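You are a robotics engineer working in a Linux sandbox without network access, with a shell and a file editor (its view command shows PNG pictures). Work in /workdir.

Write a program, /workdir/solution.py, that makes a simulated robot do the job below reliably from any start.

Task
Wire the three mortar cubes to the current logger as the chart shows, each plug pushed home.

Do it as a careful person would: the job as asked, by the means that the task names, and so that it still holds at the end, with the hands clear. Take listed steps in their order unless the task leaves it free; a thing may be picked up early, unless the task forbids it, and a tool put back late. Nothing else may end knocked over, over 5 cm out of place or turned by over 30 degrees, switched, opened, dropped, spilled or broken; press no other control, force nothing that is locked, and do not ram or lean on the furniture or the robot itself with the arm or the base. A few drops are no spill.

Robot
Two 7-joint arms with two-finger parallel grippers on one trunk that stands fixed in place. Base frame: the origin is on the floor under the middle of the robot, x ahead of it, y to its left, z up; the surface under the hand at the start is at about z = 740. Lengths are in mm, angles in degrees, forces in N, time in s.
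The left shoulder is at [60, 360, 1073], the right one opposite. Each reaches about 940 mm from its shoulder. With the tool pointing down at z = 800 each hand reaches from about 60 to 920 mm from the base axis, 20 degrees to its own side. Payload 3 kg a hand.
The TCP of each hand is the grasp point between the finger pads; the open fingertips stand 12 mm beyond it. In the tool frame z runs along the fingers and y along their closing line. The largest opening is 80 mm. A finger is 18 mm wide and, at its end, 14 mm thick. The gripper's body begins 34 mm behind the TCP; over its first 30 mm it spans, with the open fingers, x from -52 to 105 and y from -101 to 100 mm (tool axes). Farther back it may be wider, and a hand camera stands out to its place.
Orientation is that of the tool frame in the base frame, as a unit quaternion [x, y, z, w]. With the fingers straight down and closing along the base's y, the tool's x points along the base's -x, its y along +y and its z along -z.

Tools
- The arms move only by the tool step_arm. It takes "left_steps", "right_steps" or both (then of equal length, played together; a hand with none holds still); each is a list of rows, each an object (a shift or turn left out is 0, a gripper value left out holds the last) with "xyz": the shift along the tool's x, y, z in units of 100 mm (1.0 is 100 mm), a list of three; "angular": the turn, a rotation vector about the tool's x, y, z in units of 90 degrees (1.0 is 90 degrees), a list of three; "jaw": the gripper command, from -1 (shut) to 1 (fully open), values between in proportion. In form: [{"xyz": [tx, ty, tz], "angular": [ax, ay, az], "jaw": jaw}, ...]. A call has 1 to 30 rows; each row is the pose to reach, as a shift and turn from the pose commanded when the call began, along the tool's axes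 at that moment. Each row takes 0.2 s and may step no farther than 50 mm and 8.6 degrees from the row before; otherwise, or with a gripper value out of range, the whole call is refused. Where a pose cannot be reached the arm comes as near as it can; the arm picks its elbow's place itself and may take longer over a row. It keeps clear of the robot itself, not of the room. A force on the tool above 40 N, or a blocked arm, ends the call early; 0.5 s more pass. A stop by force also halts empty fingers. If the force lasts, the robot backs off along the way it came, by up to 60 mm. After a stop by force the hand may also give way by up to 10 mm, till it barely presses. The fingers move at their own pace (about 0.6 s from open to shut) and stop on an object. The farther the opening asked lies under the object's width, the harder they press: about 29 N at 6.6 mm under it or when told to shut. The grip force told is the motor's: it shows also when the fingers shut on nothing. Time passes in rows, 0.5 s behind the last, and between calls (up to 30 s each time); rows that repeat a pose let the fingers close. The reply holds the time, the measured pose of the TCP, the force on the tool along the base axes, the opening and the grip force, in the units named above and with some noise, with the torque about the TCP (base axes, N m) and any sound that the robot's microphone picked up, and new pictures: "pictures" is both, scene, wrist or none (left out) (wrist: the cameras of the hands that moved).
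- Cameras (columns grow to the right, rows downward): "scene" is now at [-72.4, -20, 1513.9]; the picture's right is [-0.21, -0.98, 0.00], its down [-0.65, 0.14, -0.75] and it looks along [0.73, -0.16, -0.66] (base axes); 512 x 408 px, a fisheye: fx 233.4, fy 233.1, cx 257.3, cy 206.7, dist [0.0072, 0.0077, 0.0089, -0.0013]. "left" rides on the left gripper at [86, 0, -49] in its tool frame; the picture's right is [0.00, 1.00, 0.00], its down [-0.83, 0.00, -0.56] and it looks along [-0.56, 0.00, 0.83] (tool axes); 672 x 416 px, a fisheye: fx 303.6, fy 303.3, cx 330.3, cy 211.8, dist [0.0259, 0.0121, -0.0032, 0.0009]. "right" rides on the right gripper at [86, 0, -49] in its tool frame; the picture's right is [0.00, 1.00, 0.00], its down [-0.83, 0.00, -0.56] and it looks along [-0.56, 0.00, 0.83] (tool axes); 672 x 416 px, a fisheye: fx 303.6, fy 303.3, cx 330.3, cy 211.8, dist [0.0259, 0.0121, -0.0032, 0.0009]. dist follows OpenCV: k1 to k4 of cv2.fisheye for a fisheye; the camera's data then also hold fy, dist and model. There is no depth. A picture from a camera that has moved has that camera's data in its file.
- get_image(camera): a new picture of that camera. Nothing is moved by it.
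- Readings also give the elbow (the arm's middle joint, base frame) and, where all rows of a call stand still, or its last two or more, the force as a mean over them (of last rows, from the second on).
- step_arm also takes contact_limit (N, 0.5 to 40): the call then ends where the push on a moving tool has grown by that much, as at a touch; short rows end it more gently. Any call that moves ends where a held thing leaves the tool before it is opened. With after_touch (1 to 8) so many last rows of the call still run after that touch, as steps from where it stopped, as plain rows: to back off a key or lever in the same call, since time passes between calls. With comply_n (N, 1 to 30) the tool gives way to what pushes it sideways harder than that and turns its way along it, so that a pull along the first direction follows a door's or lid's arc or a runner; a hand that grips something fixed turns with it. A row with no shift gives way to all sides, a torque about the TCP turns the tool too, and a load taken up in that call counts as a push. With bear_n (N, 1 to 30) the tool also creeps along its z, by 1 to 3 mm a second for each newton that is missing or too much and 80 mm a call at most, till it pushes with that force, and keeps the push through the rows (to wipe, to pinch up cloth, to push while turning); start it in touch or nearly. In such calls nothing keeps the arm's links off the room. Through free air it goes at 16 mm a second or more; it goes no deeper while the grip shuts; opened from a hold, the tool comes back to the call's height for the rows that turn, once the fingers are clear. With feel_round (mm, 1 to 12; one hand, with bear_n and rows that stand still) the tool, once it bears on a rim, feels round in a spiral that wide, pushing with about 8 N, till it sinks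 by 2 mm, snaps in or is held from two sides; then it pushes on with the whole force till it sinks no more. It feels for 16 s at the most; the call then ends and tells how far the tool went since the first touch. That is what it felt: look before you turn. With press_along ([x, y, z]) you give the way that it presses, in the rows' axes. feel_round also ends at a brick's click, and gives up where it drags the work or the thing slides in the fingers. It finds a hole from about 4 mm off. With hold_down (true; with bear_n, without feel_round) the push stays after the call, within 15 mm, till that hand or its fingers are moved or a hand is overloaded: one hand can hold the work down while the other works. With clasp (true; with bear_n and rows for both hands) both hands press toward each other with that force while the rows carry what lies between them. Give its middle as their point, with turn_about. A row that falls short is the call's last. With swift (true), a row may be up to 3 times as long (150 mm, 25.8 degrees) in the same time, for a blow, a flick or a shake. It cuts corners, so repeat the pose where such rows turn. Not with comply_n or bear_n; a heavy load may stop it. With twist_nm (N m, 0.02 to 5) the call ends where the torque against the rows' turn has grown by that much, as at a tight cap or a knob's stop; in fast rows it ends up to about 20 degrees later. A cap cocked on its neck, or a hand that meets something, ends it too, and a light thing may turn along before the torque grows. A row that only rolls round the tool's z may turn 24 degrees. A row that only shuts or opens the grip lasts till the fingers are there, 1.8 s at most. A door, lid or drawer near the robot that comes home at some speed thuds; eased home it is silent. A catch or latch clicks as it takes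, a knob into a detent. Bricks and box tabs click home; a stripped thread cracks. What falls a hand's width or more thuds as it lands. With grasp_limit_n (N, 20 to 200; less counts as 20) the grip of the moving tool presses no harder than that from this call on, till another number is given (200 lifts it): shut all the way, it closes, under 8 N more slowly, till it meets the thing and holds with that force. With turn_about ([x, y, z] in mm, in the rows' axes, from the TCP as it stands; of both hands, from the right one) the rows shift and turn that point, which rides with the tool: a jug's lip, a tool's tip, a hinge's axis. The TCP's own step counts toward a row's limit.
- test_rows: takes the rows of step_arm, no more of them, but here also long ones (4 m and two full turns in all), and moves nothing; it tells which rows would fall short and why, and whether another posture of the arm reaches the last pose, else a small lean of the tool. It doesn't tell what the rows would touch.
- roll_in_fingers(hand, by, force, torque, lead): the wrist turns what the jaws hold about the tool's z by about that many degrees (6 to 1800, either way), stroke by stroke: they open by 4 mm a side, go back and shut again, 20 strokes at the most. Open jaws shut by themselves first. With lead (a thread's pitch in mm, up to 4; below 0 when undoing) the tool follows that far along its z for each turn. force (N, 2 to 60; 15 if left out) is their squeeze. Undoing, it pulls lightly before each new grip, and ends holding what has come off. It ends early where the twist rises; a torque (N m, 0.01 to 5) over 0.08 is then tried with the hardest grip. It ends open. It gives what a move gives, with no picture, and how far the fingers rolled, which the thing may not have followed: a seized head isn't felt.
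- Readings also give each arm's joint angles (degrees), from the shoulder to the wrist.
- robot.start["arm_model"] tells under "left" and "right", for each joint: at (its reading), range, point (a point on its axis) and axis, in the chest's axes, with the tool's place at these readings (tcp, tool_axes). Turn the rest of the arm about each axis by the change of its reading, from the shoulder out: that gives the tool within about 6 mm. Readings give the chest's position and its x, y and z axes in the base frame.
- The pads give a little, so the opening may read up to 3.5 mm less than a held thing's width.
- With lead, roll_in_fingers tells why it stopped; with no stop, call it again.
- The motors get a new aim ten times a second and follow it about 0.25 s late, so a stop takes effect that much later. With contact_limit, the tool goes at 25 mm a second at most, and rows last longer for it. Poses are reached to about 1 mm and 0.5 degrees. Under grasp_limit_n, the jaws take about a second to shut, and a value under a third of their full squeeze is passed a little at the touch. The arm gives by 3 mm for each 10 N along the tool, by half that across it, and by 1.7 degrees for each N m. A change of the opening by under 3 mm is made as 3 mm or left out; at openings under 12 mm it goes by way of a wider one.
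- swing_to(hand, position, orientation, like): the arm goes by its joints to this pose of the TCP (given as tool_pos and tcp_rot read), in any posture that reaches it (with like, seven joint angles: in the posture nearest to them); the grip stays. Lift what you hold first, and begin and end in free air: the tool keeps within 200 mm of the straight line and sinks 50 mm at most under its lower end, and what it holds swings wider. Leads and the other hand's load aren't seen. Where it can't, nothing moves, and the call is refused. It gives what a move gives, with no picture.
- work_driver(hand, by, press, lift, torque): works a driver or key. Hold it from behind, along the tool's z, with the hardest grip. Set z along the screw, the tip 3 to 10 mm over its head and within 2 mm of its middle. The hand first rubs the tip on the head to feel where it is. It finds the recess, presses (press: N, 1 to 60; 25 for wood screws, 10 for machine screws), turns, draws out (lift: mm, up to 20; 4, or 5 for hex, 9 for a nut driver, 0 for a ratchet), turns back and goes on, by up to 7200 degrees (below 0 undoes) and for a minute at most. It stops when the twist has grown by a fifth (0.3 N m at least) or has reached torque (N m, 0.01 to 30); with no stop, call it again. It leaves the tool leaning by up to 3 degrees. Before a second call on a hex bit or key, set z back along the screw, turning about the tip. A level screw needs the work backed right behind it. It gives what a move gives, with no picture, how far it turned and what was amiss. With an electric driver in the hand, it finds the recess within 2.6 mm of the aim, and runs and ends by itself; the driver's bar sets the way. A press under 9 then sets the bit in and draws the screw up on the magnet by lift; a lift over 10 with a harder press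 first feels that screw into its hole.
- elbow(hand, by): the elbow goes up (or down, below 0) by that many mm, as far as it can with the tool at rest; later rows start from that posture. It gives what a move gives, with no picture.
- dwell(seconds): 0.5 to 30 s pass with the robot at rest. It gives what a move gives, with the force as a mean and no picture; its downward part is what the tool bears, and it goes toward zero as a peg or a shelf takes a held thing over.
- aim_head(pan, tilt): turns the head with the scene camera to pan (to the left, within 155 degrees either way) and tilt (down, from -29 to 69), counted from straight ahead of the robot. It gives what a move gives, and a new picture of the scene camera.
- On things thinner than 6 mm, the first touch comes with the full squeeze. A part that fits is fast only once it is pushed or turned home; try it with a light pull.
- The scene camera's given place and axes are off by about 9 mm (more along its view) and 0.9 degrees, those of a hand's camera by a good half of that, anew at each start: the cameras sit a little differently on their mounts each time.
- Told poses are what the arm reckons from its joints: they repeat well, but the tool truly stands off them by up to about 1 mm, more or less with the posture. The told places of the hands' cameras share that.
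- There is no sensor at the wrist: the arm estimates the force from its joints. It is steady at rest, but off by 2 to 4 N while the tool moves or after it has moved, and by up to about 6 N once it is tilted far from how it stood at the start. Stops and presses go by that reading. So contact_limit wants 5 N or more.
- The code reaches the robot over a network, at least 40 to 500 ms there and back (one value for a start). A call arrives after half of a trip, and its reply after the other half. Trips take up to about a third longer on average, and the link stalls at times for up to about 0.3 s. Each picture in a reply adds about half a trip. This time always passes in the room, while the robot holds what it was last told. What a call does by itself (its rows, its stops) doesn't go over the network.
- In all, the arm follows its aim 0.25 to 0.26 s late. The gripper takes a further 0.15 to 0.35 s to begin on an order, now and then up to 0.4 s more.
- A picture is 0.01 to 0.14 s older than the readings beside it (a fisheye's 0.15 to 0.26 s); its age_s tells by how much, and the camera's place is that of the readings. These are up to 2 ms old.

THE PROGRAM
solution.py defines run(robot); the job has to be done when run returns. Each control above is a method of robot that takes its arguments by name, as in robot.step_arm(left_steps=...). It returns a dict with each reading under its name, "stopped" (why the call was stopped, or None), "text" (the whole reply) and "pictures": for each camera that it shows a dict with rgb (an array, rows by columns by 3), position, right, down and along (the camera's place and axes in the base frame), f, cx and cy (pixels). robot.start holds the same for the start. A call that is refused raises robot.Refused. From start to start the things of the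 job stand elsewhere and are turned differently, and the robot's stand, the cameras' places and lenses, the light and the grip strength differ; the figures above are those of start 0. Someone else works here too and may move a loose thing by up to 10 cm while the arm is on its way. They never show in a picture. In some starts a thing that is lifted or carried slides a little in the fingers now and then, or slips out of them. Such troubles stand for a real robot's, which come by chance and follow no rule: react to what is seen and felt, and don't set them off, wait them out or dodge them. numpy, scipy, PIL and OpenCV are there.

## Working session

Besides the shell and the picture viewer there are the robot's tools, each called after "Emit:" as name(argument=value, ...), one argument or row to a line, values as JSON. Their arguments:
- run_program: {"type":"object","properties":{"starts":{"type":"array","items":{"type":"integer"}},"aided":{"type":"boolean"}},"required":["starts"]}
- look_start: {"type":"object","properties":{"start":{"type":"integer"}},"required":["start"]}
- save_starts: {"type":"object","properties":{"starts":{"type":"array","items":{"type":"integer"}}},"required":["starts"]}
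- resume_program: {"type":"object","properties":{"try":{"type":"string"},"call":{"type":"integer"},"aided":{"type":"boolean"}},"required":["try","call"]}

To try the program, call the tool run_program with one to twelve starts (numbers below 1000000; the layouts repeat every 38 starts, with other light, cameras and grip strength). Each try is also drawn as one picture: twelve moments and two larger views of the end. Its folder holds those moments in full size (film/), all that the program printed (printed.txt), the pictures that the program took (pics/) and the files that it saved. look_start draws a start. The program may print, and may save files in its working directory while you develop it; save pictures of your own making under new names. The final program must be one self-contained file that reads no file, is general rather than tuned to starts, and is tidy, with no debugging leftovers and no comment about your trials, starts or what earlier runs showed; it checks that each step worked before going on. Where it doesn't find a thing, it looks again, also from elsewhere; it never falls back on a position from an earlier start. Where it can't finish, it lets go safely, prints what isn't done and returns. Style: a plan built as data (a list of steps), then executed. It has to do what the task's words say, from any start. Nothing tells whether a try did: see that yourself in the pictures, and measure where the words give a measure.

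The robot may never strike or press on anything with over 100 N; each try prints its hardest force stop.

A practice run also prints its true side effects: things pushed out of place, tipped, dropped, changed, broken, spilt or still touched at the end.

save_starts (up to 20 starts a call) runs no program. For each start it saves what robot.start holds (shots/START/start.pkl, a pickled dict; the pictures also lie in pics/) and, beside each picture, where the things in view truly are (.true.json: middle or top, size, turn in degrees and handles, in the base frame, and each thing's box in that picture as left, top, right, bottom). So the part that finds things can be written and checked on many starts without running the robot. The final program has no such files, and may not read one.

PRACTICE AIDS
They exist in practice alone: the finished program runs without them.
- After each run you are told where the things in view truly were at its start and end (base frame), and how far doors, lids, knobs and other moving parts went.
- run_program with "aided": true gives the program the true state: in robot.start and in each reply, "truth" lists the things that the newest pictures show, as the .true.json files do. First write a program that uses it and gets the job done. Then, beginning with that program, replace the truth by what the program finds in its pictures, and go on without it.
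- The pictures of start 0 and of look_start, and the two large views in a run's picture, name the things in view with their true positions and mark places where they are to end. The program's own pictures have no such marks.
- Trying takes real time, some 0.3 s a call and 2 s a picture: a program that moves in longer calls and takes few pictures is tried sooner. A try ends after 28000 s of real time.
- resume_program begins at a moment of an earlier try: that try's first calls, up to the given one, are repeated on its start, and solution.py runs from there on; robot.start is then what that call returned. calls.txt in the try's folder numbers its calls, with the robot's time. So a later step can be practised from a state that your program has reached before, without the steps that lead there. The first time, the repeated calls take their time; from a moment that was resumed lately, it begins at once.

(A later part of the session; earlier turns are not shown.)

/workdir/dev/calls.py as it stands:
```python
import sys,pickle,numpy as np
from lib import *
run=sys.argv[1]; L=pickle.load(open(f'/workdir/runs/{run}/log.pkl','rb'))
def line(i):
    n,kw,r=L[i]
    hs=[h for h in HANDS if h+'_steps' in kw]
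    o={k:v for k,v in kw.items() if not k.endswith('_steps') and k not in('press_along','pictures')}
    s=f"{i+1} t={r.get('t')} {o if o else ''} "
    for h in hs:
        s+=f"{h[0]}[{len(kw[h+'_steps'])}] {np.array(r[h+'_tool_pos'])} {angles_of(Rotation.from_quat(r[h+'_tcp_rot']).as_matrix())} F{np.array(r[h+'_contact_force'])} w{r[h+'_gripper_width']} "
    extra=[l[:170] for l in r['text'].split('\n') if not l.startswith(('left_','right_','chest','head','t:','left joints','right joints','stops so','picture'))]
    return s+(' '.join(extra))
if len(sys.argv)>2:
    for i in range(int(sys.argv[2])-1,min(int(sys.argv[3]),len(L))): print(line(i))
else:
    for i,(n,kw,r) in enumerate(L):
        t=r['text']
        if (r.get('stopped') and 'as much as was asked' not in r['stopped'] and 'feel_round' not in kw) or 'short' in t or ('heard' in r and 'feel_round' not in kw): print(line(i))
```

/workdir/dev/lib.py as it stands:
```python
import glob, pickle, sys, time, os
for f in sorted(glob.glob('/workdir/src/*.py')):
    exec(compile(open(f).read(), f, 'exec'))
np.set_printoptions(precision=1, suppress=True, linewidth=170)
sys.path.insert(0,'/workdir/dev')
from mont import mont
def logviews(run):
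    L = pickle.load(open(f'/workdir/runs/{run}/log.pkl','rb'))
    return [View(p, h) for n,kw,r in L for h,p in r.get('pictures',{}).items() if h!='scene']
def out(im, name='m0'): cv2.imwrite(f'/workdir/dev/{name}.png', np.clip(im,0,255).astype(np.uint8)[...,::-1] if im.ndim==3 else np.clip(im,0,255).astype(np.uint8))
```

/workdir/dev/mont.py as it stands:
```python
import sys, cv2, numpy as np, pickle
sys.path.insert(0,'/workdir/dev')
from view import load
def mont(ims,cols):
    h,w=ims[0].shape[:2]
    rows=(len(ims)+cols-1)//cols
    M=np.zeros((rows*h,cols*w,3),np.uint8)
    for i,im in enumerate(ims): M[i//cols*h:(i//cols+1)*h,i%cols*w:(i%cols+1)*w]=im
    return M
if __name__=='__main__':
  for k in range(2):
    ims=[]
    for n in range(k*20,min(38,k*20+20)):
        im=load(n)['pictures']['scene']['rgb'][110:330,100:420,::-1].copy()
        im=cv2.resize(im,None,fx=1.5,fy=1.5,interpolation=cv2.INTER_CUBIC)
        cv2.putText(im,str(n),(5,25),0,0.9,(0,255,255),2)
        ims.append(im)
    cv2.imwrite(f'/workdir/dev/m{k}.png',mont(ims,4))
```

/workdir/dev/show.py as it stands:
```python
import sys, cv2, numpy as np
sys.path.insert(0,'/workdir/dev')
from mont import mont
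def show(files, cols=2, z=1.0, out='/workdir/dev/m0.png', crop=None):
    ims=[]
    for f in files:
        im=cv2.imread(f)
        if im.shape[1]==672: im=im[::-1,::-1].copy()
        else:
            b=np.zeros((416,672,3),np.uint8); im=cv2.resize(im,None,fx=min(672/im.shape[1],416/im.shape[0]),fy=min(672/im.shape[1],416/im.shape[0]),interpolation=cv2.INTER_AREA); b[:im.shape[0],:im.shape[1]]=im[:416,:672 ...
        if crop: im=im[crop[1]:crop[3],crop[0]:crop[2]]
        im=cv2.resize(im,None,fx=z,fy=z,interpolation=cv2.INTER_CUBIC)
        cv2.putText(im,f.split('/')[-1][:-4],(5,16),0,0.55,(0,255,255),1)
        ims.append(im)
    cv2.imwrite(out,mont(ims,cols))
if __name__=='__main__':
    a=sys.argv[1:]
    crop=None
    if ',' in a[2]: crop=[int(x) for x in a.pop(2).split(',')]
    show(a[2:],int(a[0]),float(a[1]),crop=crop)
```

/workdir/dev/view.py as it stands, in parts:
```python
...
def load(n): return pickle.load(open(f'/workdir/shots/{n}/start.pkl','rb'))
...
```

```bash
cd /workdir && ls runs/009_start0 runs/009_start0/film && cat runs/009_start0/notes.txt | cut -c1-220 | head -150; cat runs/009_start0/printed.txt | tail -20
```

```text
runs/009_start0:
audit.pkl
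calls.txt
film
film.png
log.pkl
notes.txt
pics
printed.txt
solution.py

runs/009_start0/film:
00_0s.png
01_28s.png
02_68s.png
03_92s.png
04_142s.png
05_181s.png
06_258s.png
07_323s.png
08_446s.png
09_561s.png
10_733s.png
11_795s.png
logger [690.7 -77.  779.1] 1.2
cube A [661.3 267.5 798.1] 1.7
cube B [696.6 151.4 798.4] -3.2
cube C [ 673.  -298.3  800.5] 3.0
seat cube A left moved 49.6 slid 51.4 [711.9 272.3 798.1] 0.2 0
seat cube C right moved 37.5 slid 38.4 [ 709.8 -291.4  800.5] 0.5 0
seat logger right moved 20.8 slid 23.5 [712.2 -75.4 779.1] 0.2 0
seat cube B left moved 13.7 slid 18.1 [712.3 144.9 798.4] 0.1 0
plug red 2 [611.6  18.6 745.5] -106 seen True -> logger 4 t 105.9 call 39
 inspect 0.95 off [3.6 0.5 0. ] 0.5
 options []
 rake [643.2  40.4 745.5] 20.0 touch 0.5 way 45
plug red 2 [580.8  19.  745.5] -104 seen True -> logger 4 t 126.6 call 49
 inspect 0.93 off [-1.4  0.4  0. ] 0.0
 options [(np.float64(2.4), 'right', 10.0), (np.float64(2.41), 'right', 10.0)]
 draw out 30 touch 0.5 width 2.3
 lay down [489.6 -26.4 745.5] -104.31012331571944 1.34
plug red 2 [483.1 -56.1 745.5] -110 seen True -> logger 4 t 165.4 call 63
 inspect 0.92 off [-0.   0.3  0. ] -0.5
 options [(np.float64(0.0), 'right', 10.0), (np.float64(0.03), 'right', 16.0)]
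 hover 0.96 [-2.7  1.1  0. ] 0.5
 touch 0.6 rise 0.0 opening 22.0
 width 10.1
 stand-off {0, 1, 2, 4} [1.2 0.3 0. ] 1.2 w 10.1 F [-0.3 -1.5  1.4] None
 feel 4 [16.1 -0.4  0.3] [ 0.5 -1.3 -0.4] snap [17.7, 0.4, 1.1] [-1.8 -0.9 -0.3] 10.1 stopped in row 10 (right hand): it sank and bears again, or is held from two sides; the commanded pose is now the measured one
plug red 3 [655.2   5.8 745.5] -128 seen True -> cube B 0 t 213.1 call 80
 inspect 0.84 off [ 0.6 -2.   0. ] 1.0
 options []
 draw out 122 touch 0.4 width 2.7
 lay down [480.9  60.7 745.5] -7.457082583347983 1.14
plug red 3 [631.8  38.9 745.5] -22 seen True -> cube B 0 t 243.5 call 93
 inspect 0.95 off [-0.5 -1.2  0. ] 0.0
 options [(np.float64(0.0), 'left', 10.0), (np.float64(0.03), 'left', 16.0)]
 hover 0.99 [0.9 0.8 0. ] 0.0
 touch 0.6 rise 0.0 opening 22.0
 width 10.1
 stand-off set() [0. 0. 0.] 0.1 w 10.1 F [-0.9  0.6 -0.5] None
 feel 4 [18.5  0.6  0.1] [-0.3 -1.6  0.2] snap [17.5, 0.5, 1.1] [-3.3  1.8 -0.2] 10.1 stopped in row 10 (left hand): it sank and bears again, or is held from two sides; the commanded pose is now the measured one
plug black 10 [ 588.7 -189.5  745.5] 86 seen True -> logger 1 t 276.4 call 107
 inspect 0.77 off [2.9 2.3 0. ] 1.0
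 options [(np.float64(0.01), 'right', 10.0), (np.float64(0.04), 'right', 16.0)]
 hover 0.69 [0.3 4.  0. ] 1.5
 touch 0.8 rise 0.0 opening 22.0
 width 10.1
 stand-off {1, 3, 5} [ 3.6 -0.3  0. ] 1.0 w 10.1 F [-1.1 -1.4  0.9] None
 feel 4 [17.7  0.4  0.5] [-1.  -1.6 -0.5] snap [7.2, 0.8, 0.2] [-2.  -1.5 -0.2] 10.1 stopped in row 10 (right hand): it sank and bears again, or is held from two sides; the commanded pose is now the measured one
plug black 11 [ 630.2 -189.9  745.5] 98 seen True -> cube C 1 t 315.0 call 122
 inspect 0.71 off [1.4 1.7 0. ] 1.0
 options []
 rake [ 655.8 -209.9  745.5] 20.0 touch 0.8 way 51
plug black 11 [ 588.1 -187.1  745.5] 98 seen True -> cube C 1 t 337.8 call 132
 inspect 0.78 off [1.4 1.4 0. ] 1.0
 options [(np.float64(0.01), 'right', 10.0), (np.float64(0.04), 'right', 16.0)]
 hover 0.78 [-0.5  2.2  0. ] -1.5
 touch 0.7 rise 0.0 opening 22.0
 width 10.1
 stand-off {1} [-1.3  0.2  0. ] 0.5 w 10.1 F [ 0.3 -1.9  0.2] None
 feel 4 [22.  -1.2 -0.8] [-0.3 -1.4 -0.2] snap [12.1, 0.1, -0.1] [-2.5 -2.4  0.5] 10.1 stopped in row 10 (right hand): it sank and bears again, or is held from two sides; the commanded pose is now the measured one
plug black 8 [520.8 -65.9 745.5] 89 seen True -> cube B 1 t 376.8 call 147
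 inspect 0.81 off [-0.7 -0.6  0. ] 0.5
 options [(np.float64(0.36), 'left', 10.0), (np.float64(0.39), 'left', 10.0)]
 hover 0.71 [ 0.  -0.3  0. ] 0.5
 touch 4.9 rise 3.8 opening 22.0
 width 10.1
 stand-off {1} [-3.5 -0.3  0. ] 0.1 w 10.1 F [-1.7  0.9  1.3] None
 feel 4 [24.   0.8 -1.6] [-0.2 -4.6  0.9] snap [23.0, 0.6, 1.3] [-6.9  1.7  2.5] 10.1 stopped in row 10 (left hand): it sank and bears again, or is held from two sides; the commanded pose is now the measured one
plug black 9 [565.5 -64.6 745.5] 118 seen True -> logger 5 t 413.4 call 162
 inspect 0.63 off [ 2.4 -1.1  0. ] 2.0
 options [(np.float64(1.97), 'right', 10.0), (np.float64(2.0), 'right', 16.0)]
 draw out 156 touch 0.8 width 2.7
 lay down [ 352.7 -201.2  745.5] 53.54460098349995 1.56
plug black 9 [ 506.5 -139.   745.5] 13 seen True -> logger 5 t 446.0 call 175
 inspect 0.57 off [0.7 1.1 0. ] 2.5
 options [(np.float64(0.0), 'right', 10.0), (np.float64(0.03), 'right', 16.0)]
 hover 0.86 [-2.1  0.3  0. ] 0.5
 touch 1.0 rise 0.0 opening 22.0
 width 10.9
 stand-off {2, 3, 5} [-8.2 -1.3 -0. ] 1.1 w 10.9 F [ 0.2 -0.5  1.2] None
 feel 4 [24.2  0.9 -1.5] [-0.6 -2.5  0.7] snap [20.3, 0.6, 0.5] [-3.5 -1.3  0.1] 10.1 stopped in row 10 (right hand): it sank and bears again, or is held from two sides; the commanded pose is now the measured one
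plug black 6 [518.6  19.9 745.5] -93 seen True -> logger 3 t 484.1 call 189
 inspect 0.63 off [1.4 0.5 0. ] -1.0
 options [(np.float64(2.43), 'right', 10.0), (np.float64(2.45), 'right', 10.0)]
 draw out 82 touch 0.7 width 2.3
 lay down [408.6  24.4 745.5] -84.00021509360813 1.35
plug black 6 [406.1 -54.7 745.5] -92 seen True -> logger 3 t 520.5 call 203
 inspect 0.77 off [ 0.4 -0.9  0. ] 0.0
 options [(np.float64(0.0), 'right', 10.0), (np.float64(0.03), 'left', 10.0)]
 hover 0.84 [-2.1  0.   0. ] -0.5
 touch 0.6 rise 0.0 opening 22.0
 width 10.1
 stand-off {0, 3} [ 7.   3.1 -0. ] 1.1 w 10.1 F [ 0.1 -0.7  0.8] None
 feel 4 [16.1 -1.2  0.4] [-1.  -1.1 -0.2] snap [18.6, -0.7, 1.1] [-2.1 -3.   2.2] 10.1 stopped in row 10 (right hand): it sank and bears again, or is held from two sides; the commanded pose is now the measured one
plug black 7 [555.8  34.  745.5] -93 seen True -> cube A 1 t 561.4 call 218
 inspect 0.68 off [-0.6 -0.3  0. ] -2.5
 options [(np.float64(1.07), 'left', 10.0), (np.float64(1.1), 'left', 16.0)]
 hover 0.8 [ 0.9 -0.3  0. ] 2.0
 touch 3.5 rise 3.8 opening 22.0
 width 10.1
 stand-off set() [0. 0. 0.] 0.2 w 10.1 F [-1.8 -0.5  1.3] None
 feel 4 [25.7  0.4 -2.4] [-0.3 -5.2  0. ] snap [25.4, 1.0, 1.9] [-3.9  0.7  1.8] 10.1 stopped in row 10 (left hand): it sank and bears again, or is held from two sides; the commanded pose is now the measured one
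plug red 5 [ 476.6 -176.4  745.5] 102 seen True -> cube C 0 t 599.3 call 233
 inspect 0.28 off [ 2.1 -8.4  0. ] 2.0
plug red 5 [ 476.7 -181.5  745.5] 104 seen True -> cube C 0 t 608.0 call 236
 inspect 0.34 off [ 2.9 -8.2  0. ] 0.5
 options [(np.float64(0.04), 'right', 10.0), (np.float64(0.07), 'right', 16.0)]
 hover 0.25 [2.6 1.8 0. ] 1.5
 touch 1.0 rise 0.0 opening 22.0
 width 4.7
plug red 5 [ 478.2 -179.5  745.5] 104 seen True -> cube C 0 t 633.5 call 247
 inspect 0.39 off [-0.2  2.1  0. ] -3.0
 options [(np.float64(0.0), 'right', 10.0), (np.float64(0.03), 'right', 16.0)]
 hover 0.54 [-0.3  1.4  0. ] 0.0
 touch 0.7 rise 0.0 opening 22.0
 width 3.9
plug red 5 [ 477.4 -175.1  745.5] 106 seen True -> cube C 0 t 659.2 call 258
 inspect 0.41 off [ 2.2 -4.4  0. ] 1.0
 options [(np.float64(0.0), 'right', 10.0), (np.float64(0.03), 'right', 16.0)]
 hover 0.58 [-3.3  1.1  0. ] -6.0
 touch 0.9 rise 0.0 opening 22.0
 width 4.3
plug red 5 [ 479.7 -181.7  745.5] 107 seen True -> cube C 0 t 685.1 call 269
 inspect 0.37 off [0.5 0.5 0. ] 2.0
 options [(np.float64(0.0), 'right', 10.0), (np.float64(0.03), 'right', 16.0)]
 hover 0.39 [-6.3  1.   0. ] -5.5
 touch 0.8 rise 0.0 opening 22.0
 width 3.9
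plug red 5 [ 479.9 -178.6  745.5] 107 seen True -> cube C 0 t 710.9 call 280
 inspect 0.61 off [-1.5  4.9  0. ] 2.5
 options [(np.float64(0.0), 'right', 10.0), (np.float64(0.03), 'right', 16.0)]
 hover 0.41 [0.3 0.7 0. ] -6.5
 touch 0.9 rise 0.0 opening 22.0
 width 3.5
plug red 5 [450.4 -99.5 745.5] 126 seen True -> cube C 0 t 737.4 call 291
 inspect 0.89 off [-1.1  2.2  0. ] -1.0
 options [(np.float64(0.0), 'right', 10.0), (np.float64(0.03), 'right', 16.0)]
 hover 0.84 [-0.6  2.2  0. ] -0.5
 touch 0.8 rise 0.0 opening 22.0
 width 10.1
 stand-off {0} [-0.4  0.3  0. ] 0.5 w 10.1 F [-0.1 -2.   2.2] None
 feel 4 [23.4 -1.2 -1.2] [-0.7 -1.6  0. ] snap [12.5, 0.2, -0.3] [-4.3 -0.9  1. ] 10.1 stopped in row 10 (right hand): it sank and bears again, or is held from two sides; the commanded pose is now the measured one
plug red 4 [497.8 -89.5 745.5] 90 seen True -> logger 0 t 777.6 call 307
 inspect 0.83 off [-1.5 -3.   0. ] 1.5
 options [(np.float64(3.49), 'left', 10.0), (np.float64(3.52), 'right', 10.0)]
 hover 0.91 [-2.1 -1.3  0. ] 0.0
  File "solution.py", line 956, in take
    above = self.set_down(hand, grip)
  File "solution.py", line 941, in set_down
    rig.move(hand, grip.position - 4 * UP, step=2.5, contact_limit=5)
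    ~~~~~~~~^^^^^^^^^^^^^^^^^^^^^^^^^^^^^^^^^^^^^^^^^^^^^^^^^^^^^^^^^
  File "solution.py", line 218, in move
    return self.go({hand: [(position, angles)]}, **options)
           ~~~~~~~^^^^^^^^^^^^^^^^^^^^^^^^^^^^^^^^^^^^^^^^^
  File "solution.py", line 210, in go
    reply = self.call("step_arm", pictures=pictures, **rows, **options)
  File "solution.py", line 1176, in _logged
    r = _call(self, name, **kw)
  File "solution.py", line 134, in call
    reply = getattr(self.robot, name)(**arguments)
           ~~~~~~~~~~~~^^
Refused: row 1 steps farther than a row can; nothing moved
```

View /workdir/start0/pics/000_scene.png

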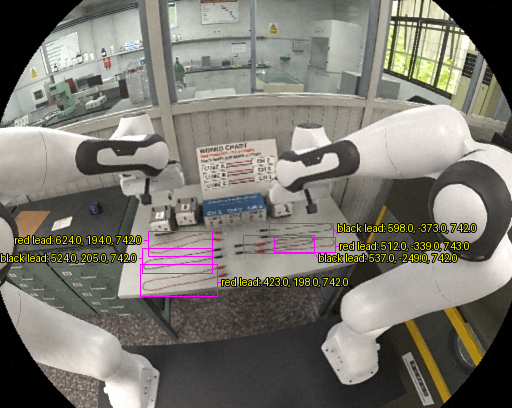

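View /workdir/runs/009_start0/film.png

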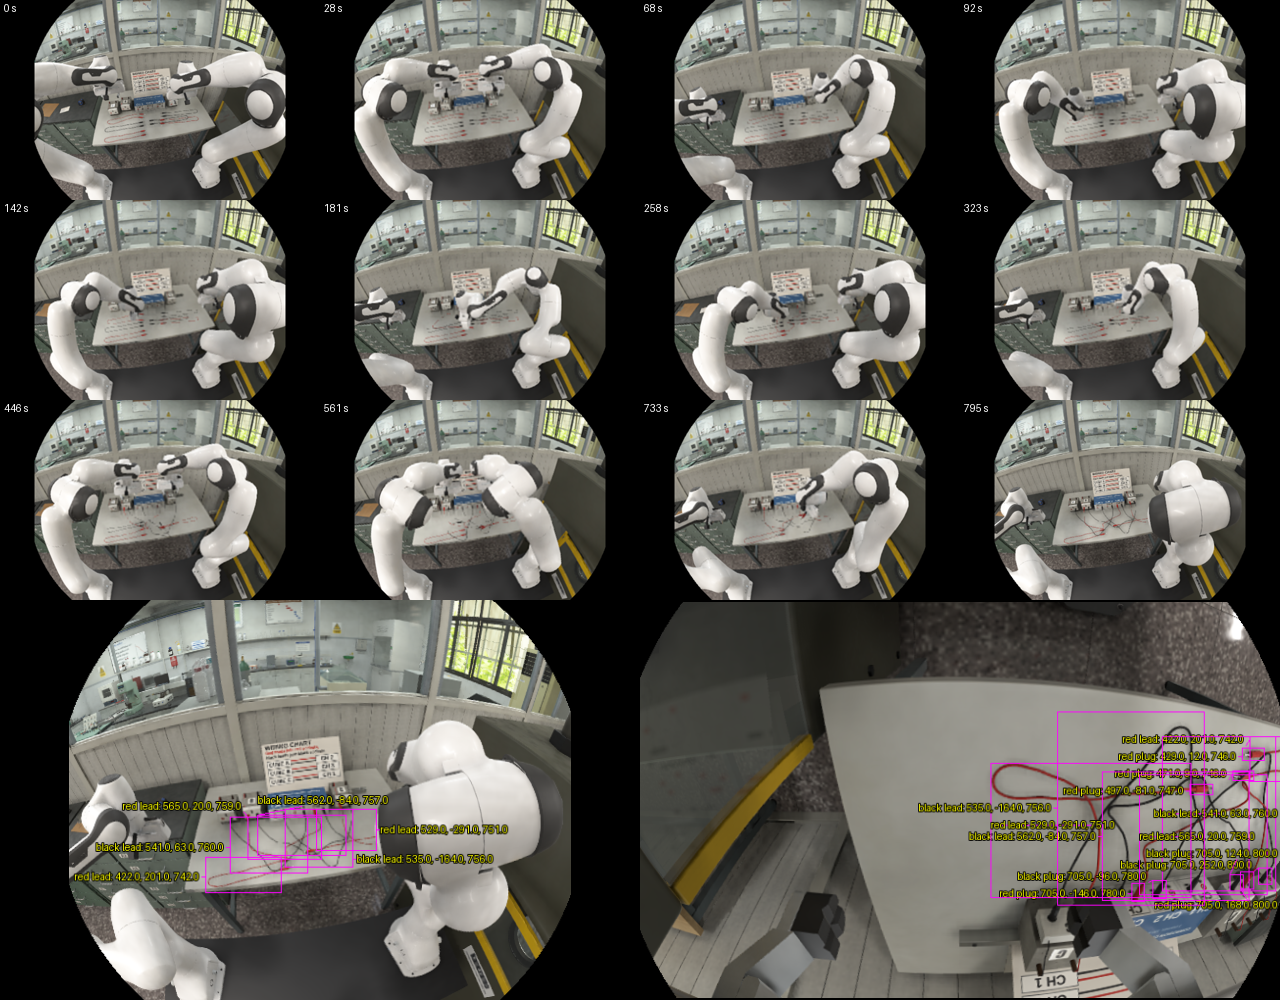

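```bash
cd /workdir && python3 - <<'E'
import pickle
s=pickle.load(open('shots/0/start.pkl','rb'))
print(s.keys())
import json
print(json.dumps(s['arm_model'])[:3000])
print(s['text'][:1500])
E
for s in 5 7 10; do echo == $s; cut -c1-200 runs/009_start$s/notes.txt; done
```

```text
dict_keys(['stopped', 'text', 't', 'left_tool_pos', 'left_tcp_rot', 'left_contact_force', 'left_ft_torque', 'left_gripper_width', 'left_grip_force', 'left_joint angles', 'left_elbow', 'right_tool_pos', 'right_tcp_rot', 'right_contact_force', 'right_ft_torque', 'right_gripper_width', 'right_grip_force', 'right_joint angles', 'right_elbow', 'chest position', 'chest axes', 'head pan, tilt', 'pictures', 'arm_model'])
{"left": {"at": [15.21, -9.49, 4.89, 128.01, 0.9, 61.45, 19.47], "range": [[-164.0, 164.0], [-99.0, 99.0], [-164.0, 164.0], [6.0, 174.0], [-164.0, 164.0], [-33.0, 179.0], [-209.0, 119.0]], "point": [[60.0, 360.0, 0.0], [60.0, 360.0, 0.0], [9.7, 373.7, 311.7], [86.1, 345.6, 325.2], [440.6, 218.0, 214.1], [440.6, 218.0, 214.1], [523.5, 188.5, 107.1]], "axis": [[0.0, 0.0, -1.0], [0.2624, 0.965, 0.0], [0.1591, -0.0433, -0.9863], [0.3425, 0.9394, 0.014], [-0.8275, 0.2946, 0.478], [0.3355, 0.9421, 0.0002], [0.0, -0.0002, 1.0]], "slides": [false, false, false, false, false, false, false], "tcp": [523.5, 188.6, 7.1], "tool_axes": [[-1.0, 0.0024, 0.0], [0.0024, 1.0, 0.0002], [0.0, 0.0002, -1.0]]}, "right": {"at": [6.01, -20.23, 6.32, 147.83, 2.79, 52.26, 10.26], "range": [[-164.0, 164.0], [-99.0, 99.0], [-164.0, 164.0], [6.0, 174.0], [-164.0, 164.0], [-33.0, 179.0], [-209.0, 119.0]], "point": [[60.0, -360.0, 0.0], [60.0, -360.0, 0.0], [-48.7, -371.4, 296.5], [26.9, -354.4, 324.9], [374.8, -287.4, 155.4], [374.8, -287.4, 155.4], [461.5, -271.7, 48.5]], "axis": [[0.0, 0.0, 1.0], [-0.1046, 0.9945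, 0.0], [-0.3439, -0.0362, 0.9383], [-0.2067, 0.9777, -0.0381], [0.7789, 0.1409, -0.6112], [-0.1776, 0.9841, 0.0004], [0.0011, 0.0006, -1.0]], "slides": [false, false, false, false, false, false, false], "tcp": [461.6, -271.6, -51.5], "tool_axes": [[-1.0, 0.0005, -0.0011], [0.0005, 1.0, 0.0006], [0.0011, 0.0006, -1.0]]}}
t: 0.0
left_tool_pos: [523.4, 188.5, 1079.9]
left_tcp_rot: [0.001, 1.0, 0.0, 0.0]
left_contact_force: [0.0, 0.0, 0.0]
left_ft_torque: [0.0, 0.0, 0.0]
left_gripper_width: 80.0
left_grip_force: 0.0
left_joint angles: [15.2, -9.5, 4.9, 128.0, 0.9, 61.4, 19.5]
left_elbow: [86.1, 345.9, 1397.9]
right_tool_pos: [461.5, -271.6, 1021.4]
right_tcp_rot: [0.0, 1.0, 0.0, 0.001]
right_contact_force: [0.0, 0.0, 0.0]
right_ft_torque: [0.0, 0.0, 0.0]
right_gripper_width: 80.0
right_grip_force: 0.0
right_joint angles: [6.0, -20.2, 6.3, 147.8, 2.8, 52.3, 10.3]
right_elbow: [27.1, -354.0, 1397.9]
chest position: [0.0, 0.0, 1073.2]
chest axes: [[1.0, 0.0, 0.0], [0.0, 1.0, 0.0], [0.0, 0.0, 1.0]]
head pan, tilt: [-12.3, 41.3]
== 5
logger [689.2 -28.2 778.2] -2.7
cube A [646.6 310.8 798.8] 11.1
cube B [709.4 195.7 798.2] 0.0
cube C [ 673.7 -258.6  798.8] -13.1
seat cube A left moved 60.9 slid 63.6 [704.9 331.7 798.8] 6.7 0
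seat cube A left moved 3.7 slid 10.5 [708.5 340.7 798.8] 2.2 0
seat cube A left moved 2.1 slid 5.2 [710.4 345.1 798.8] 0.1 0
seat cube C right moved 32.6 slid 35.8 [ 703.6 -275.5  798.8] -9.3 0
seat cube C right moved 2.2 slid 5.2 [ 704.3 -280.3  798.8] -7.1 0
seat cube C right moved 2.5 slid 6.8 [ 706.5 -286.2  798.8] -4.6 0
seat cube C right moved 2.3 slid 6.9 [ 709.4 -291.7  798.8] -1.4 0
seat logger right moved 12.4 slid 17.9 [702.2 -32.1 778.2] -0.5 0
seat cube B left moved 1.3 slid 0.4 [709.7 195.7 798.2] 0.1 1
plug red 4 [599.9 138.  745.5] -120 seen True -> logger 4 t 149.5 call 69
 inspect 0.94 off [1.  0.1 0. ] 0.0
 options [(np.float64(0.05), 'left', 10.0), (np.float64(0.08), 'right', 10.0)]
 hover 0.97 [0. 0. 0.] -0.5
 touch 0.5 rise 0.0 opening 17.0
 width 10.1
 stand-off {0, 1, 2, 4} [-2.2 -0.7  0. ] -0.7 w 10.1 F [-0.3 -1.3 -0.4] None
 feel 4 [29.9 -1.  -0.4] [ 0.7 -3.9  1. ] snap [25.8, -2.0, 1.8] [-2.6 -1.3 -2.2] 10.1 stopped in row 10 (left hand): it sank and bears again, or is held from two sides; the commanded pose is now the 
plug red 5 [640.3 116.6 745.5] -115 seen True -> cube B 0 t 186.7 call 86
 inspect 0.9 off [ 0.  -0.3  0. ] 0.0
 options []
 rake [674.6 136.2 745.5] 30.0 touch 0.1 way 75
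plug red 5 [582.8 111.1 745.5] -120 seen True -> cube B 0 t 208.2 call 96
 inspect 0.94 off [ 1.8 -0.3  0. ] 0.0
 options [(np.float64(0.37), 'left', 10.0), (np.float64(0.4), 'left', 10.0)]
 hover 0.92 [-1.5 -0.   0. ] -0.5
 touch 3.5 rise 3.8 opening 22.0
 width 10.1
 stand-off {0} [ 1.5 -0.1  0. ] 0.1 w 10.1 F [-1.  -1.6 -1.1] None
 feel 4 [25.8 -0.8 -4.3] [-0.1 -7.1  0.2] snap [17.4, -0.2, 0.0] [-3.2 -2.5  1.2] 10.1 stopped in row 10 (left hand): it sank and bears again, or is held from two sides; the commanded pose is now the 
plug black 7 [596.9 -57.2 745.5] 109 seen True -> logger 1 t 247.7 call 112
 inspect 0.95 off [ 0.6 -0.1  0. ] 1.0
 options []
 rake [628.7 -78.  745.5] 20.0 touch 0.4 way 45
plug black 7 [563.2 -56.6 745.5] 109 seen True -> logger 1 t 268.4 call 122
 inspect 0.89 off [ 0.5 -0.1  0. ] -1.0
 options [(np.float64(0.35), 'left', 10.0), (np.float64(0.37), 'left', 10.0)]
 hover 0.84 [-0.6  0.3  0. ] 3.0
 touch 3.4 rise 3.8 opening 22.0
 width 10.1
 stand-off {1, 3, 5} [ 5.4 -0.7 -0. ] 1.1 w 10.1 F [-1.1 -0.6  0.4] None
 feel 4 [30.1 -0.3 -3.1] [ 0.5 -5.4  0.9] snap [29.4, 1.3, 0.3] [-1.9 -2.6 -2.1] 9.8 stopped in row 10 (left hand): it sank and bears again, or is held from two sides; the commanded pose is now the me
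plug black 6 [635.2 -41.6 745.5] 130 seen True -> cube C 1 t 306.1 call 137
 inspect 0.87 off [ 1.8 -0.   0. ] -0.5
 options []
 rake [680.7 -58.8 745.5] 30.0 touch 0.2 way 64
plug black 6 [585.4 -39.7 745.5] 140 seen True -> cube C 1 t 328.1 call 147
 inspect 0.91 off [0.8 1.  0. ] -0.5
 options []
 rake [637.9 -53.1 745.5] 20.0 touch 0.4 way 45
plug black 6 [556.3 -35.6 745.5] 146 seen True -> cube C 1 t 348.9 call 157
 inspect 0.88 off [0.9 0.3 0. ] 0.0
 options [(np.float64(0.0), 'right', 10.0), (np.float64(0.03), 'right', 16.0)]
 hover 0.72 [0.9 0.3 0. ] -0.5
 touch 0.3 rise 0.0 opening 22.0
 width 10.5
 stand-off {1} [-0.   0.1  0. ] -1.4 w 10.1 F [ 0.1 -0.9  1. ] None
 feel 4 [20.3 -2.4 -0.5] [ 0.3 -2.2 -0.3] snap [14.3, -2.1, 0.5] [-1.4 -0.6 -1.3] 10.1 stopped in row 10 (right hand): it sank and bears again, or is held from two sides; the commanded pose is now the
plug red 1 [ 512.2 -162.4  745.5] 112 seen True -> logger 0 t 388.6 call 173
 inspect 0.96 off [0.2 0.7 0. ] 0.5
 options [(np.float64(0.1), 'left', 10.0), (np.float64(0.13), 'right', 10.0)]
 hover 0.94 [0.  0.8 0. ] 0.0
== 7
logger [788.7 -78.  778.4] 0.9
cube A [796.1 275.3 798.1] 10.8
cube B [775.2 154.4 798.4] -7.8
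cube C [ 766.9 -316.2  799. ] 3.4
seat cube C right moved 43.2 slid 44.8 [ 809.8 -307.7  799. ] 0.5 0
seat cube B left moved 33.9 slid 39.5 [808.8 138.  798.4] -2.0 1
seat cube B left moved 1.8 slid 4.9 [811.1 134.2 798.4] 0.1 1
seat logger right moved 22.3 slid 23.5 [810.7 -77.1 778.4] 0.2 1
seat cube A left moved 9.3 slid 12.1 [805.  282.3 798.1] 8.6 1
seat cube A left moved 1.6 slid 7.0 [806.1 288.8 798.1] 5.6 1
seat cube A left moved 2.9 slid 8.8 [809.7 296.  798.1] 1.9 1
seat cube A left moved 0.8 slid 4.9 [811.9 299.9 798.1] 0.0 1
plug red 4 [719.5 -21.7 745.5] -104 seen True -> logger 4 t 159.0 call 64
 inspect 0.93 off [0.7 1.7 0. ] -0.5
 options []
 rake [748.2   1.2 745.5] 20.0 touch 0.0 way 45
plug red 4 [683.8 -21.6 745.5] -106 seen True -> logger 4 t 182.6 call 74
 inspect 0.92 off [ 0.1 -0.   0. ] 0.0
 options [(np.float64(0.0), 'right', 10.0), (np.float64(0.03), 'right', 16.0)]
 hover 0.99 [-0.6  0.8  0. ] 0.5
 touch 0.2 rise 0.0 opening 22.0
 width 10.1
 stand-off {0, 1, 2, 4} [-0.7 -1.5  0. ] 0.4 w 10.1 F [-0.7 -1.3  3.4] None
 feel 4 [18.8  0.4  0.8] [-0.1 -0.7 -0.2] snap [16.8, 0.4, 0.4] [-2.9 -0.7  2.2] 10.1 stopped in row 10 (right hand): it sank and bears again, or is held from two sides; the commanded pose is now the 
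plug red 5 [760.3 -34.8 745.5] -134 seen True -> cube B 0 t 224.4 call 89
 inspect 0.94 off [ 0.2 -3.2  0. ] -0.5
 options []
== 10
logger [629.7 -73.4 780. ] -1.9
cube A [616.5 263.4 800.9] 21.3
cube B [642.2 149.5 800.5] -3.9
cube C [ 652.7 -296.7  799.7] 2.2
seat cube A left moved 38.5 slid 41.4 [651.6 283.7 800.9] 18.8 0
seat cube A left moved 0.9 slid 6.0 [652.1 289.3 800.9] 16.6 0
seat cube A left moved 1.1 slid 6.8 [652.7 295.6 800.9] 14.1 0
seat cube A left moved 1.9 slid 7.8 [653.8 302.8 800.9] 10.9 0
seat logger right moved 31.7 slid 36.6 [662.4 -75.4 780. ] 0.0 0
seat cube B left moved 18.1 slid 23.0 [661.5 140.  800.5] 0.1 1
seat cube C right moved 8.3 slid 11.7 [ 662.8 -292.5  799.7] 0.0 1
plug black 8 [ 560.4 -131.1  745.5] 108 seen True -> logger 1 t 154.2 call 58
 inspect 0.87 off [ 1.2 -0.5  0. ] 0.5
 options []
 rake [ 591.8 -152.5  745.5] 20.0 touch 0.3 way 45
plug black 8 [ 527.9 -130.6  745.5] 109 seen True -> logger 1 t 178.7 call 68
 inspect 0.85 off [0.1 0.  0. ] 0.5
 options [(np.float64(0.0), 'left', 10.0), (np.float64(0.03), 'right', 10.0)]
 hover 0.88 [-0.4  2.2  0. ] -0.5
```

```bash
cd /workdir/dev && for s in 5 7 10; do echo == $s; python3 calls.py 009_start$s | cut -c1-520 | head -8; done; python3 calls.py 009_start10 38 48 | cut -c1-420
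```

```text
== 5
61 t=132.6  r[12] [ 483.6 -283.4  959.1] [ 0.2  2.4 -0.7] F[ 1.5 -0.3  0.6] w80.1 the right forearm leant on something, up to 67 N hardest press of base, trunk or arm so far: 34 N stopped in row 9 (right hand): the arm was blocked (forearm on something outside); the commanded pose is now the measured one
67 t=146.0  r[5] [ 467.9 -299.6  958.6] [ 1.8  1.8 -3. ] F[-0.2 -0.4  0.4] w80.1 the right forearm leant on something, up to 142 N hardest press of base, trunk or arm so far: 137 N stopped in row 3 (right hand): the arm was blocked; the commanded pose is now the measured one
70 t=152.4  r[8] [ 485.9 -336.9  999.9] [ 0.3 -8.4 -0.4] F[-0.4 -1.7 -1.1] w80.1 the right forearm leant on something, up to 98 N hardest press of base, trunk or arm so far: 137 N stopped in row 6 (right hand): the arm was blocked (forearm on something outside); the commanded pose is now the measured one
72 t=155.2  r[4] [ 484.3 -338.6  999.1] [ 0.5 -8.4 -1. ] F[ 1.4 -0.6  0.4] w80.1 the right forearm leant on something, up to 32 N hardest press of base, trunk or arm so far: 137 N stopped in row 2 (right hand): the arm was blocked (forearm on something outside); the commanded pose is now the measured one
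177 t=400.9  l[20] [ 506.6 -123.1  909.1] [106.2   9.5  -0. ] F[ 0.2 -0.8 -0.5] w17.1 left hand out of reach, approached as far as the arm can: row 16 (row 16: joint 7 at its end (1 is at the shoulder); short by 39.0 mm and 7.0 degrees) hardest press of base, trunk or arm so far: 137 N
178 t=401.8  l[8] [ 507.3 -126.1  896.2] [106.1   9.5  -0. ] F[-0.9 -0.2  0. ] w17.1 left hand out of reach, approached as far as the arm can: row 1 (row 1: joint 2, 7 at its end (1 is at the shoulder); short by 4.0 mm and 0.0 degrees) hardest press of base, trunk or arm so far: 137 N
179 t=404.2 {'contact_limit': 5} l[30] [ 507.7 -127.6  876.1] [105.7   9.4   0.1] F[-0.7 -1.   0.5] w17.1 left hand out of reach, approached as far as the arm can: row 9 (row 9: joint 2, 7 at its end (1 is at the shoulder); short by 4.0 mm and 1.0 degrees) hardest press of base, trunk or arm so far: 137 N
== 7
22 t=65.0 {'contact_limit': 23} l[30] [794.6 142.  804.3] [-7.7 23.7 -0.4] F[-5.2 -3.4  1.3] w9.4 stopped in row 4 (left hand): the force on the tool passed its limit at 251 N (the readings are from after the stop); the commanded pose is now the measured one
66 t=165.5  r[8] [758.5 -91.4 935. ] [  0.  -15.2   0. ] F[0.5 0.8 0.8] w79.7 right hand out of reach, approached as far as the arm can: row 5 (row 5: the arm is stretched; short by 10.0 mm and 0.0 degrees)
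76 t=190.2  r[7] [747.2 -47.8 915.9] [  0.  -14.4   0.4] F[-0.1 -0.9  0.1] w79.7 right hand out of reach, approached as far as the arm can: row 6 (row 6: the arm is stretched; short by 29.0 mm and 0.0 degrees)
91 t=231.5  r[8] [ 766.9 -128.6  948.1] [  0.3 -15.9   0.2] F[ 0.3 -2.  -0.9] w80.0 right hand out of reach, approached as far as the arm can: row 4 (row 4: the arm is stretched; short by 8.0 mm and 0.0 degrees)
== 10
47 t=127.4 {'contact_limit': 23} l[30] [647.1 146.8 808.2] [-3.8 24.3  0.4] F[-6.3  5.5 -0.1] w0.6 stopped in row 24 (left hand): the force on the tool passed its limit at 142 N (the readings are from after the stop); the commanded pose is now the measured one
72 t=193.8  l[19] [ 526.2 -117.7  904.6] [106.5   9.9   0.4] F[-2.1  0.7 -0.3] w22.6 left hand out of reach, approached as far as the arm can: row 15 (row 15: joint 7 at its end (1 is at the shoulder); short by 15.0 mm and 3.0 degrees)
73 t=196.0  l[8] [ 525.6 -120.4  879.6] [106.   10.    0.3] F[-1.4  0.8  0. ] w22.6 left hand out of reach, approached as far as the arm can: row 2 (row 2: joint 2, 7 at its end (1 is at the shoulder); short by 8.0 mm and 0.0 degrees)
74 t=198.7 {'contact_limit': 5} l[30] [ 525.2 -121.2  859.7] [106.   10.    0.3] F[-1.1  2.5  0.9] w22.6 left hand out of reach, approached as far as the arm can: row 9 (row 9: joint 2, 7 at its end (1 is at the shoulder); short by 3.0 mm and 0.0 degrees)
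38 t=100.0  r[3] [596.4 -94.8 803.5] [-1.7 25.  -0.1] F[0.5 0.8 1.7] w0.0 
39 t=106.9 {'contact_limit': 23} r[30] [648.1 -94.3 801.7] [-1.3 24.2 -0.1] F[-21.5   0.2   0.5] w0.0 
40 t=108.4 {'contact_limit': 23} r[30] [647.8 -93.1 801. ] [-1.3 24.   0. ] F[-2.8 -0.7  2.2] w0.0 stopped in row 3 (right hand): the force on the tool changed by as much as was asked; the commanded pose now lies on the row's line, as far along as the tool got
41 t=110.0  r[4] [623.3 -92.2 800.6] [-1.1 24.1 -0.1] F[ 0.4  0.2 -0.2] w0.0 
42 t=111.6  r[3] [623.7 -92.8 904.5] [-1.3 24.  -0.1] F[ 0.7  0.6 -0.6] w0.0 
43 t=113.3  r[4] [566.5 -73.8 904.8] [-0.   4.8  0.1] F[ 0.4  0.3 -0.3] w80.0 
44 t=116.8  r[11] [ 399.5 -469.5  999.8] [0.1 0.2 0.1] F[0.7 1.2 0.2] w80.0 
45 t=120.0  l[12] [589.7 151.3 867.2] [-4.1 24.8  0.3] F[ 0.2  1.5 -1.4] w0.0 
46 t=121.8  l[3] [610.4 151.4 807.2] [-4.1 24.8  0.3] F[ 2.1  1.  -1.4] w0.0 
47 t=127.4 {'contact_limit': 23} l[30] [647.1 146.8 808.2] [-3.8 24.3  0.4] F[-6.3  5.5 -0.1] w0.6 stopped in row 24 (left hand): the force on the tool passed its limit at 142 N (the readings are from after the stop); the commanded pose is now the measured one
48 t=129.2  l[4] [622.5 147.1 809.3] [-4.2 24.4  0.4] F[-0.2  2.3 -0.9] w0.0 
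```

```bash
cd /workdir/dev && python3 - <<'E'
import pickle,numpy as np
np.set_printoptions(precision=0,suppress=True,linewidth=200)
L=pickle.load(open('/workdir/runs/009_start0/log.pkl','rb'))
last=None
for i,(n,kw,r) in enumerate(L[:135]):
    if 'right_steps' in kw:
        q=np.array(r['right_joint angles'])
        if last is None or np.abs(q-last).max()>6:
            print(i+1,np.array(r['right_tool_pos']),q,np.array(r['right_elbow']))
            last=q
E
```

```text
1 [ 480. -160.  980.] [ -2. -14.  28. 156. -17.  15.  43.] [  55. -321. 1397.]
2 [ 564. -334.  890.] [ -6.  10.   9. 136.  -3.  34.   5.] [ 195. -362. 1370.]
3 [ 564. -113.  890.] [ 10.  18.  16. 125.  -8.  38.  31.] [ 226. -307. 1349.]
4 [ 544. -223.  886.] [-10.   9.  26. 146.   7.  12. -27.] [ 186. -347. 1374.]
5 [ 544. -253.  890.] [  4.   9.   8. 138.  -3.  33.  50.] [ 188. -339. 1373.]
6 [ 524. -233.  900.] [-11.   4.  31. 148.  71.  11. -52.] [ 160. -336. 1383.]
7 [ 402. -470. 1000.] [-38. -30.  21. 158.  13.  51. -28.] [   7. -280. 1385.]
9 [ 571. -237.  999.] [-28.  14.  43. 113.  -5.  74.  18.] [ 207. -375. 1364.]
10 [ 401. -470. 1000.] [-40. -30.  22. 158.  14.  52. -29.] [   7. -276. 1384.]
19 [ 621. -300.  868.] [-10.  20.   9. 135. -52.   1.  47.] [ 244. -380. 1342.]
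20 [ 640. -300.  808.] [  2.  31.  -5. 126. -63.  -5.  59.] [ 294. -359. 1300.]
21 [ 697. -297.  807.] [ -9.  37.   9. 117. -54.   4.  47.] [ 314. -387. 1276.]
24 [ 675. -297.  905.] [-22.  22.  25. 126. -39.  12.  33.] [ 248. -399. 1337.]
25 [ 616. -296.  904.] [-31.  18.  37. 128. -20.  34.  20.] [ 221. -398. 1354.]
26 [639. -64. 863.] [  6.  31.  20. 115. -61.  21.  75.] [ 286. -308. 1303.]
27 [658. -63. 803.] [ 10.  40.  15. 108. -66.  18.  79.] [ 318. -294. 1261.]
28 [698. -61. 801.] [  8.  46.  17. 100. -60.  22.  71.] [ 335. -297. 1237.]
30 [674. -60. 905.] [  4.  31.  24. 110. -50.  26.  63.] [ 285. -313. 1305.]
31 [617. -76. 905.] [ -8.  29.  37. 113. -29.  42.  46.] [ 275. -339. 1318.]
32 [ 401. -469.  999.] [-36. -30.  18. 158.  12.  51. -27.] [   3. -287. 1386.]
39 [ 592. -235.  999.] [-23.  17.  38. 108.  -6.  75.  18.] [ 224. -374. 1355.]
40 [ 400. -469. 1000.] [-36. -30.  18. 158.  12.  51. -27.] [   2. -287. 1386.]
49 [ 593. -234.  999.] [-23.  18.  38. 108.  -6.  76.  18.] [ 226. -374. 1354.]
51 [652.  20. 904.] [  8.  51.  34.  72. -18.  75.  40.] [ 339. -272. 1219.]
52 [ 399. -470. 1000.] [-36. -30.  18. 158.  12.  51. -28.] [   2. -287. 1386.]
63 [ 592. -235. 1000.] [-22.  17.  38. 108.  -6.  76.  17.] [ 224. -374. 1355.]
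65 [554. -56. 905.] [ -8.  30.  41. 109. -14.  60.  39.] [ 278. -334. 1315.]
66 [513. -54. 905.] [-31.  33.  66. 125. -42.  49. -85.] [ 270. -397. 1320.]
67 [484. -53. 814.] [ -26.   55.   66.  121.  -64.   65. -172.] [ 342. -415. 1228.]
69 [484. -52. 754.] [ -21.   59.   59.  118.  -70.   60. -170.] [ 359. -401. 1197.]
72 [542. -92. 865.] [-34.  42.  62. 121. -38.  50. -95.] [ 301. -432. 1281.]
73 [ 625. -148.  865.] [ -0.  26.  20. 122. -27.  27.  40.] [ 266. -332. 1325.]
74 [ 626. -148.  788.] [  5.  35.  13. 119. -33.  19.  46.] [ 305. -319. 1285.]
75 [ 672. -148.  788.] [  4.  40.  15. 110. -31.  24.  40.] [ 324. -322. 1262.]
78 [ 686. -147.  833.] [  2.  37.  18. 107. -26.  32.  36.] [ 312. -328. 1278.]
79 [ 685. -147.  904.] [ -1.  29.  21. 108. -22.  38.  33.] [ 282. -333. 1311.]
80 [ 592. -235. 1000.] [-12.  15.  26. 108.  -2.  75.  15.] [ 219. -357. 1358.]
81 [ 400. -471.  999.] [-26. -29.   8. 158.   6.  50. -22.] [  -6. -314. 1390.]
93 [ 592. -234. 1000.] [-12.  16.  26. 108.  -3.  75.  15.] [ 221. -358. 1357.]
94 [ 399. -470.  999.] [-26. -29.   9. 159.   6.  50. -22.] [  -7. -313. 1389.]
107 [ 592. -235.  999.] [-13.  16.  27. 108.  -3.  75.  15.] [ 220. -358. 1358.]
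109 [ 660. -190.  903.] [ -6.  34.  24.  97. -10.  66.  22.] [ 301. -350. 1293.]
110 [ 591. -191.  813.] [-24.  33.  38. 126. -23.  26. -58.] [ 289. -407. 1301.]
112 [ 591. -191.  754.] [-18.  41.  30. 124. -28.  21. -55.] [ 321. -402. 1265.]
115 [623.  -5. 826.] [ 24.  37.   9. 107. -21.  30.  47.] [ 289. -246. 1276.]
117 [672.  -5. 787.] [ 23.  47.   8.  94. -21.  31.  44.] [ 320. -237. 1227.]
118 [695.  -3. 789.] [ 22.  51.   9.  87. -19.  37.  42.] [ 330. -235. 1209.]
120 [688.  -3. 834.] [ 22.  45.  10.  90. -18.  39.  42.] [ 315. -242. 1240.]
121 [687.  -4. 904.] [ 21.  38.  11.  91. -16.  45.  40.] [ 295. -252. 1273.]
122 [ 595. -235. 1000.] [  0.  15.  12. 108.   1.  75.  12.] [ 219. -341. 1358.]
124 [ 702. -190.  904.] [ 5. 39. 11. 85. -4. 70. 16.] [ 320. -320. 1267.]
125 [ 652. -210.  814.] [ 16.  31.  -4. 125. -24.   4.  37.] [ 286. -301. 1301.]
126 [ 653. -209.  772.] [ 19.  38.  -7. 123. -24.   0.  38.] [ 307. -287. 1274.]
129 [ 602. -210.  756.] [ 27.  37. -14. 131. -24.  -7.  41.] [ 294. -263. 1279.]
130 [ 610. -210.  805.] [ 24.  29. -11. 133. -24.  -1.  39.] [ 271. -285. 1311.]
131 [ 610. -210.  905.] [ 17.  14.  -3. 136. -19.  12.  33.] [ 208. -319. 1361.]
132 [ 596. -234.  999.] [  8.  15.   4. 108.   3.  75.  11.] [ 217. -331. 1358.]
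134 [ 660. -186.  905.] [11. 32.  5. 97.  1. 65. 15.] [ 290. -308. 1299.]
135 [ 590. -190.  814.] [ -6.  28.  21. 126.  -1.  27. -85.] [ 278. -352. 1316.]
```

```bash
cd /workdir && ls runs/009_start7/pics | head -60 && sed -n 15,26p runs/009_start7/calls.txt | cut -c1-200; cd dev; python3 calls.py 009_start7 18 27 | cut -c1-330
```

```text
000_left.json
000_left.png
000_right.json
000_right.png
000_scene.json
000_scene.png
001_left.json
001_left.png
001_right.json
001_right.png
002_left.json
002_left.png
002_right.json
002_right.png
004_left.json
004_left.png
004_right.json
004_right.png
005_left.json
005_left.png
005_right.json
005_right.png
007_left.json
007_left.png
007_right.json
007_right.png
008_left.json
008_left.png
008_right.json
008_right.png
011_left.json
011_left.png
013_left.json
013_left.png
013_right.json
013_right.png
016_right.json
016_right.png
024_right.json
024_right.png
026_left.json
026_left.png
034_left.json
034_left.png
036_left.json
036_left.png
042_left.json
042_left.png
045_right.json
045_right.png
052_right.json
052_right.png
055_left.json
055_left.png
061_left.json
061_left.png
062_left.json
062_left.png
069_left.json
069_left.png
15 46.6 s step_arm
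16 47.8 s step_arm
17 49.3 s step_arm
18 52.1 s step_arm
19 55.4 s step_arm
20 56.9 s step_arm
21 63.6 s step_arm
22 65.0 s step_arm
23 66.5 s step_arm
24 67.8 s step_arm
25 69.4 s step_arm
26 71.4 s step_arm
18 t=52.1  r[9] [ 399.7 -469.   999.5] [-0.2  0.1  0. ] F[-0.5  1.   1.1] w80.0 
19 t=55.4  l[13] [723.6 156.8 865.3] [-8.1 24.7 -0.2] F[ 0.7 -2.7 -1.6] w0.0 
20 t=56.9  l[3] [743.3 158.4 806.1] [-7.9 24.7 -0.3] F[ 0.8 -2.7  0.5] w0.0 
21 t=63.6 {'contact_limit': 23} l[30] [794.7 148.1 802. ] [-7.8 23.9 -0.2] F[-21.9  -2.5  -0.3] w0.0 
22 t=65.0 {'contact_limit': 23} l[30] [794.6 142.  804.3] [-7.7 23.7 -0.4] F[-5.2 -3.4  1.3] w9.4 stopped in row 4 (left hand): the force on the tool passed its limit at 251 N (the readings are from after the stop); the commanded pose is now the measured one
23 t=66.5  l[4] [771.9 148.1 804. ] [-7.8 23.9 -0.5] F[-0.4 -1.2 -0.8] w0.0 
24 t=67.8  l[3] [771.6 147.1 903.7] [-7.8 23.6 -0.4] F[ 0.5 -1.3 -3.2] w0.0 
25 t=69.4  l[4] [713.7 149.4 905.1] [-0.2  5.   0.2] F[ 0.3 -3.1  0.1] w80.0 
26 t=71.4  l[5] [756.9 138.8 866.6] [-1.8 24.9 -0.3] F[ 0.3 -1.6  0. ] w0.0 
27 t=73.0  l[3] [776.7 138.5 805.8] [-1.8 24.9 -0.3] F[-0.9 -1.  -1.8] w0.0 
```

```bash
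cd /workdir && P=runs/009_start7/pics; python3 dev/show.py 2 1.3 $P/024_right.png $P/026_left.png $P/034_left.png $P/036_left.png
```

```text
(no output)
```

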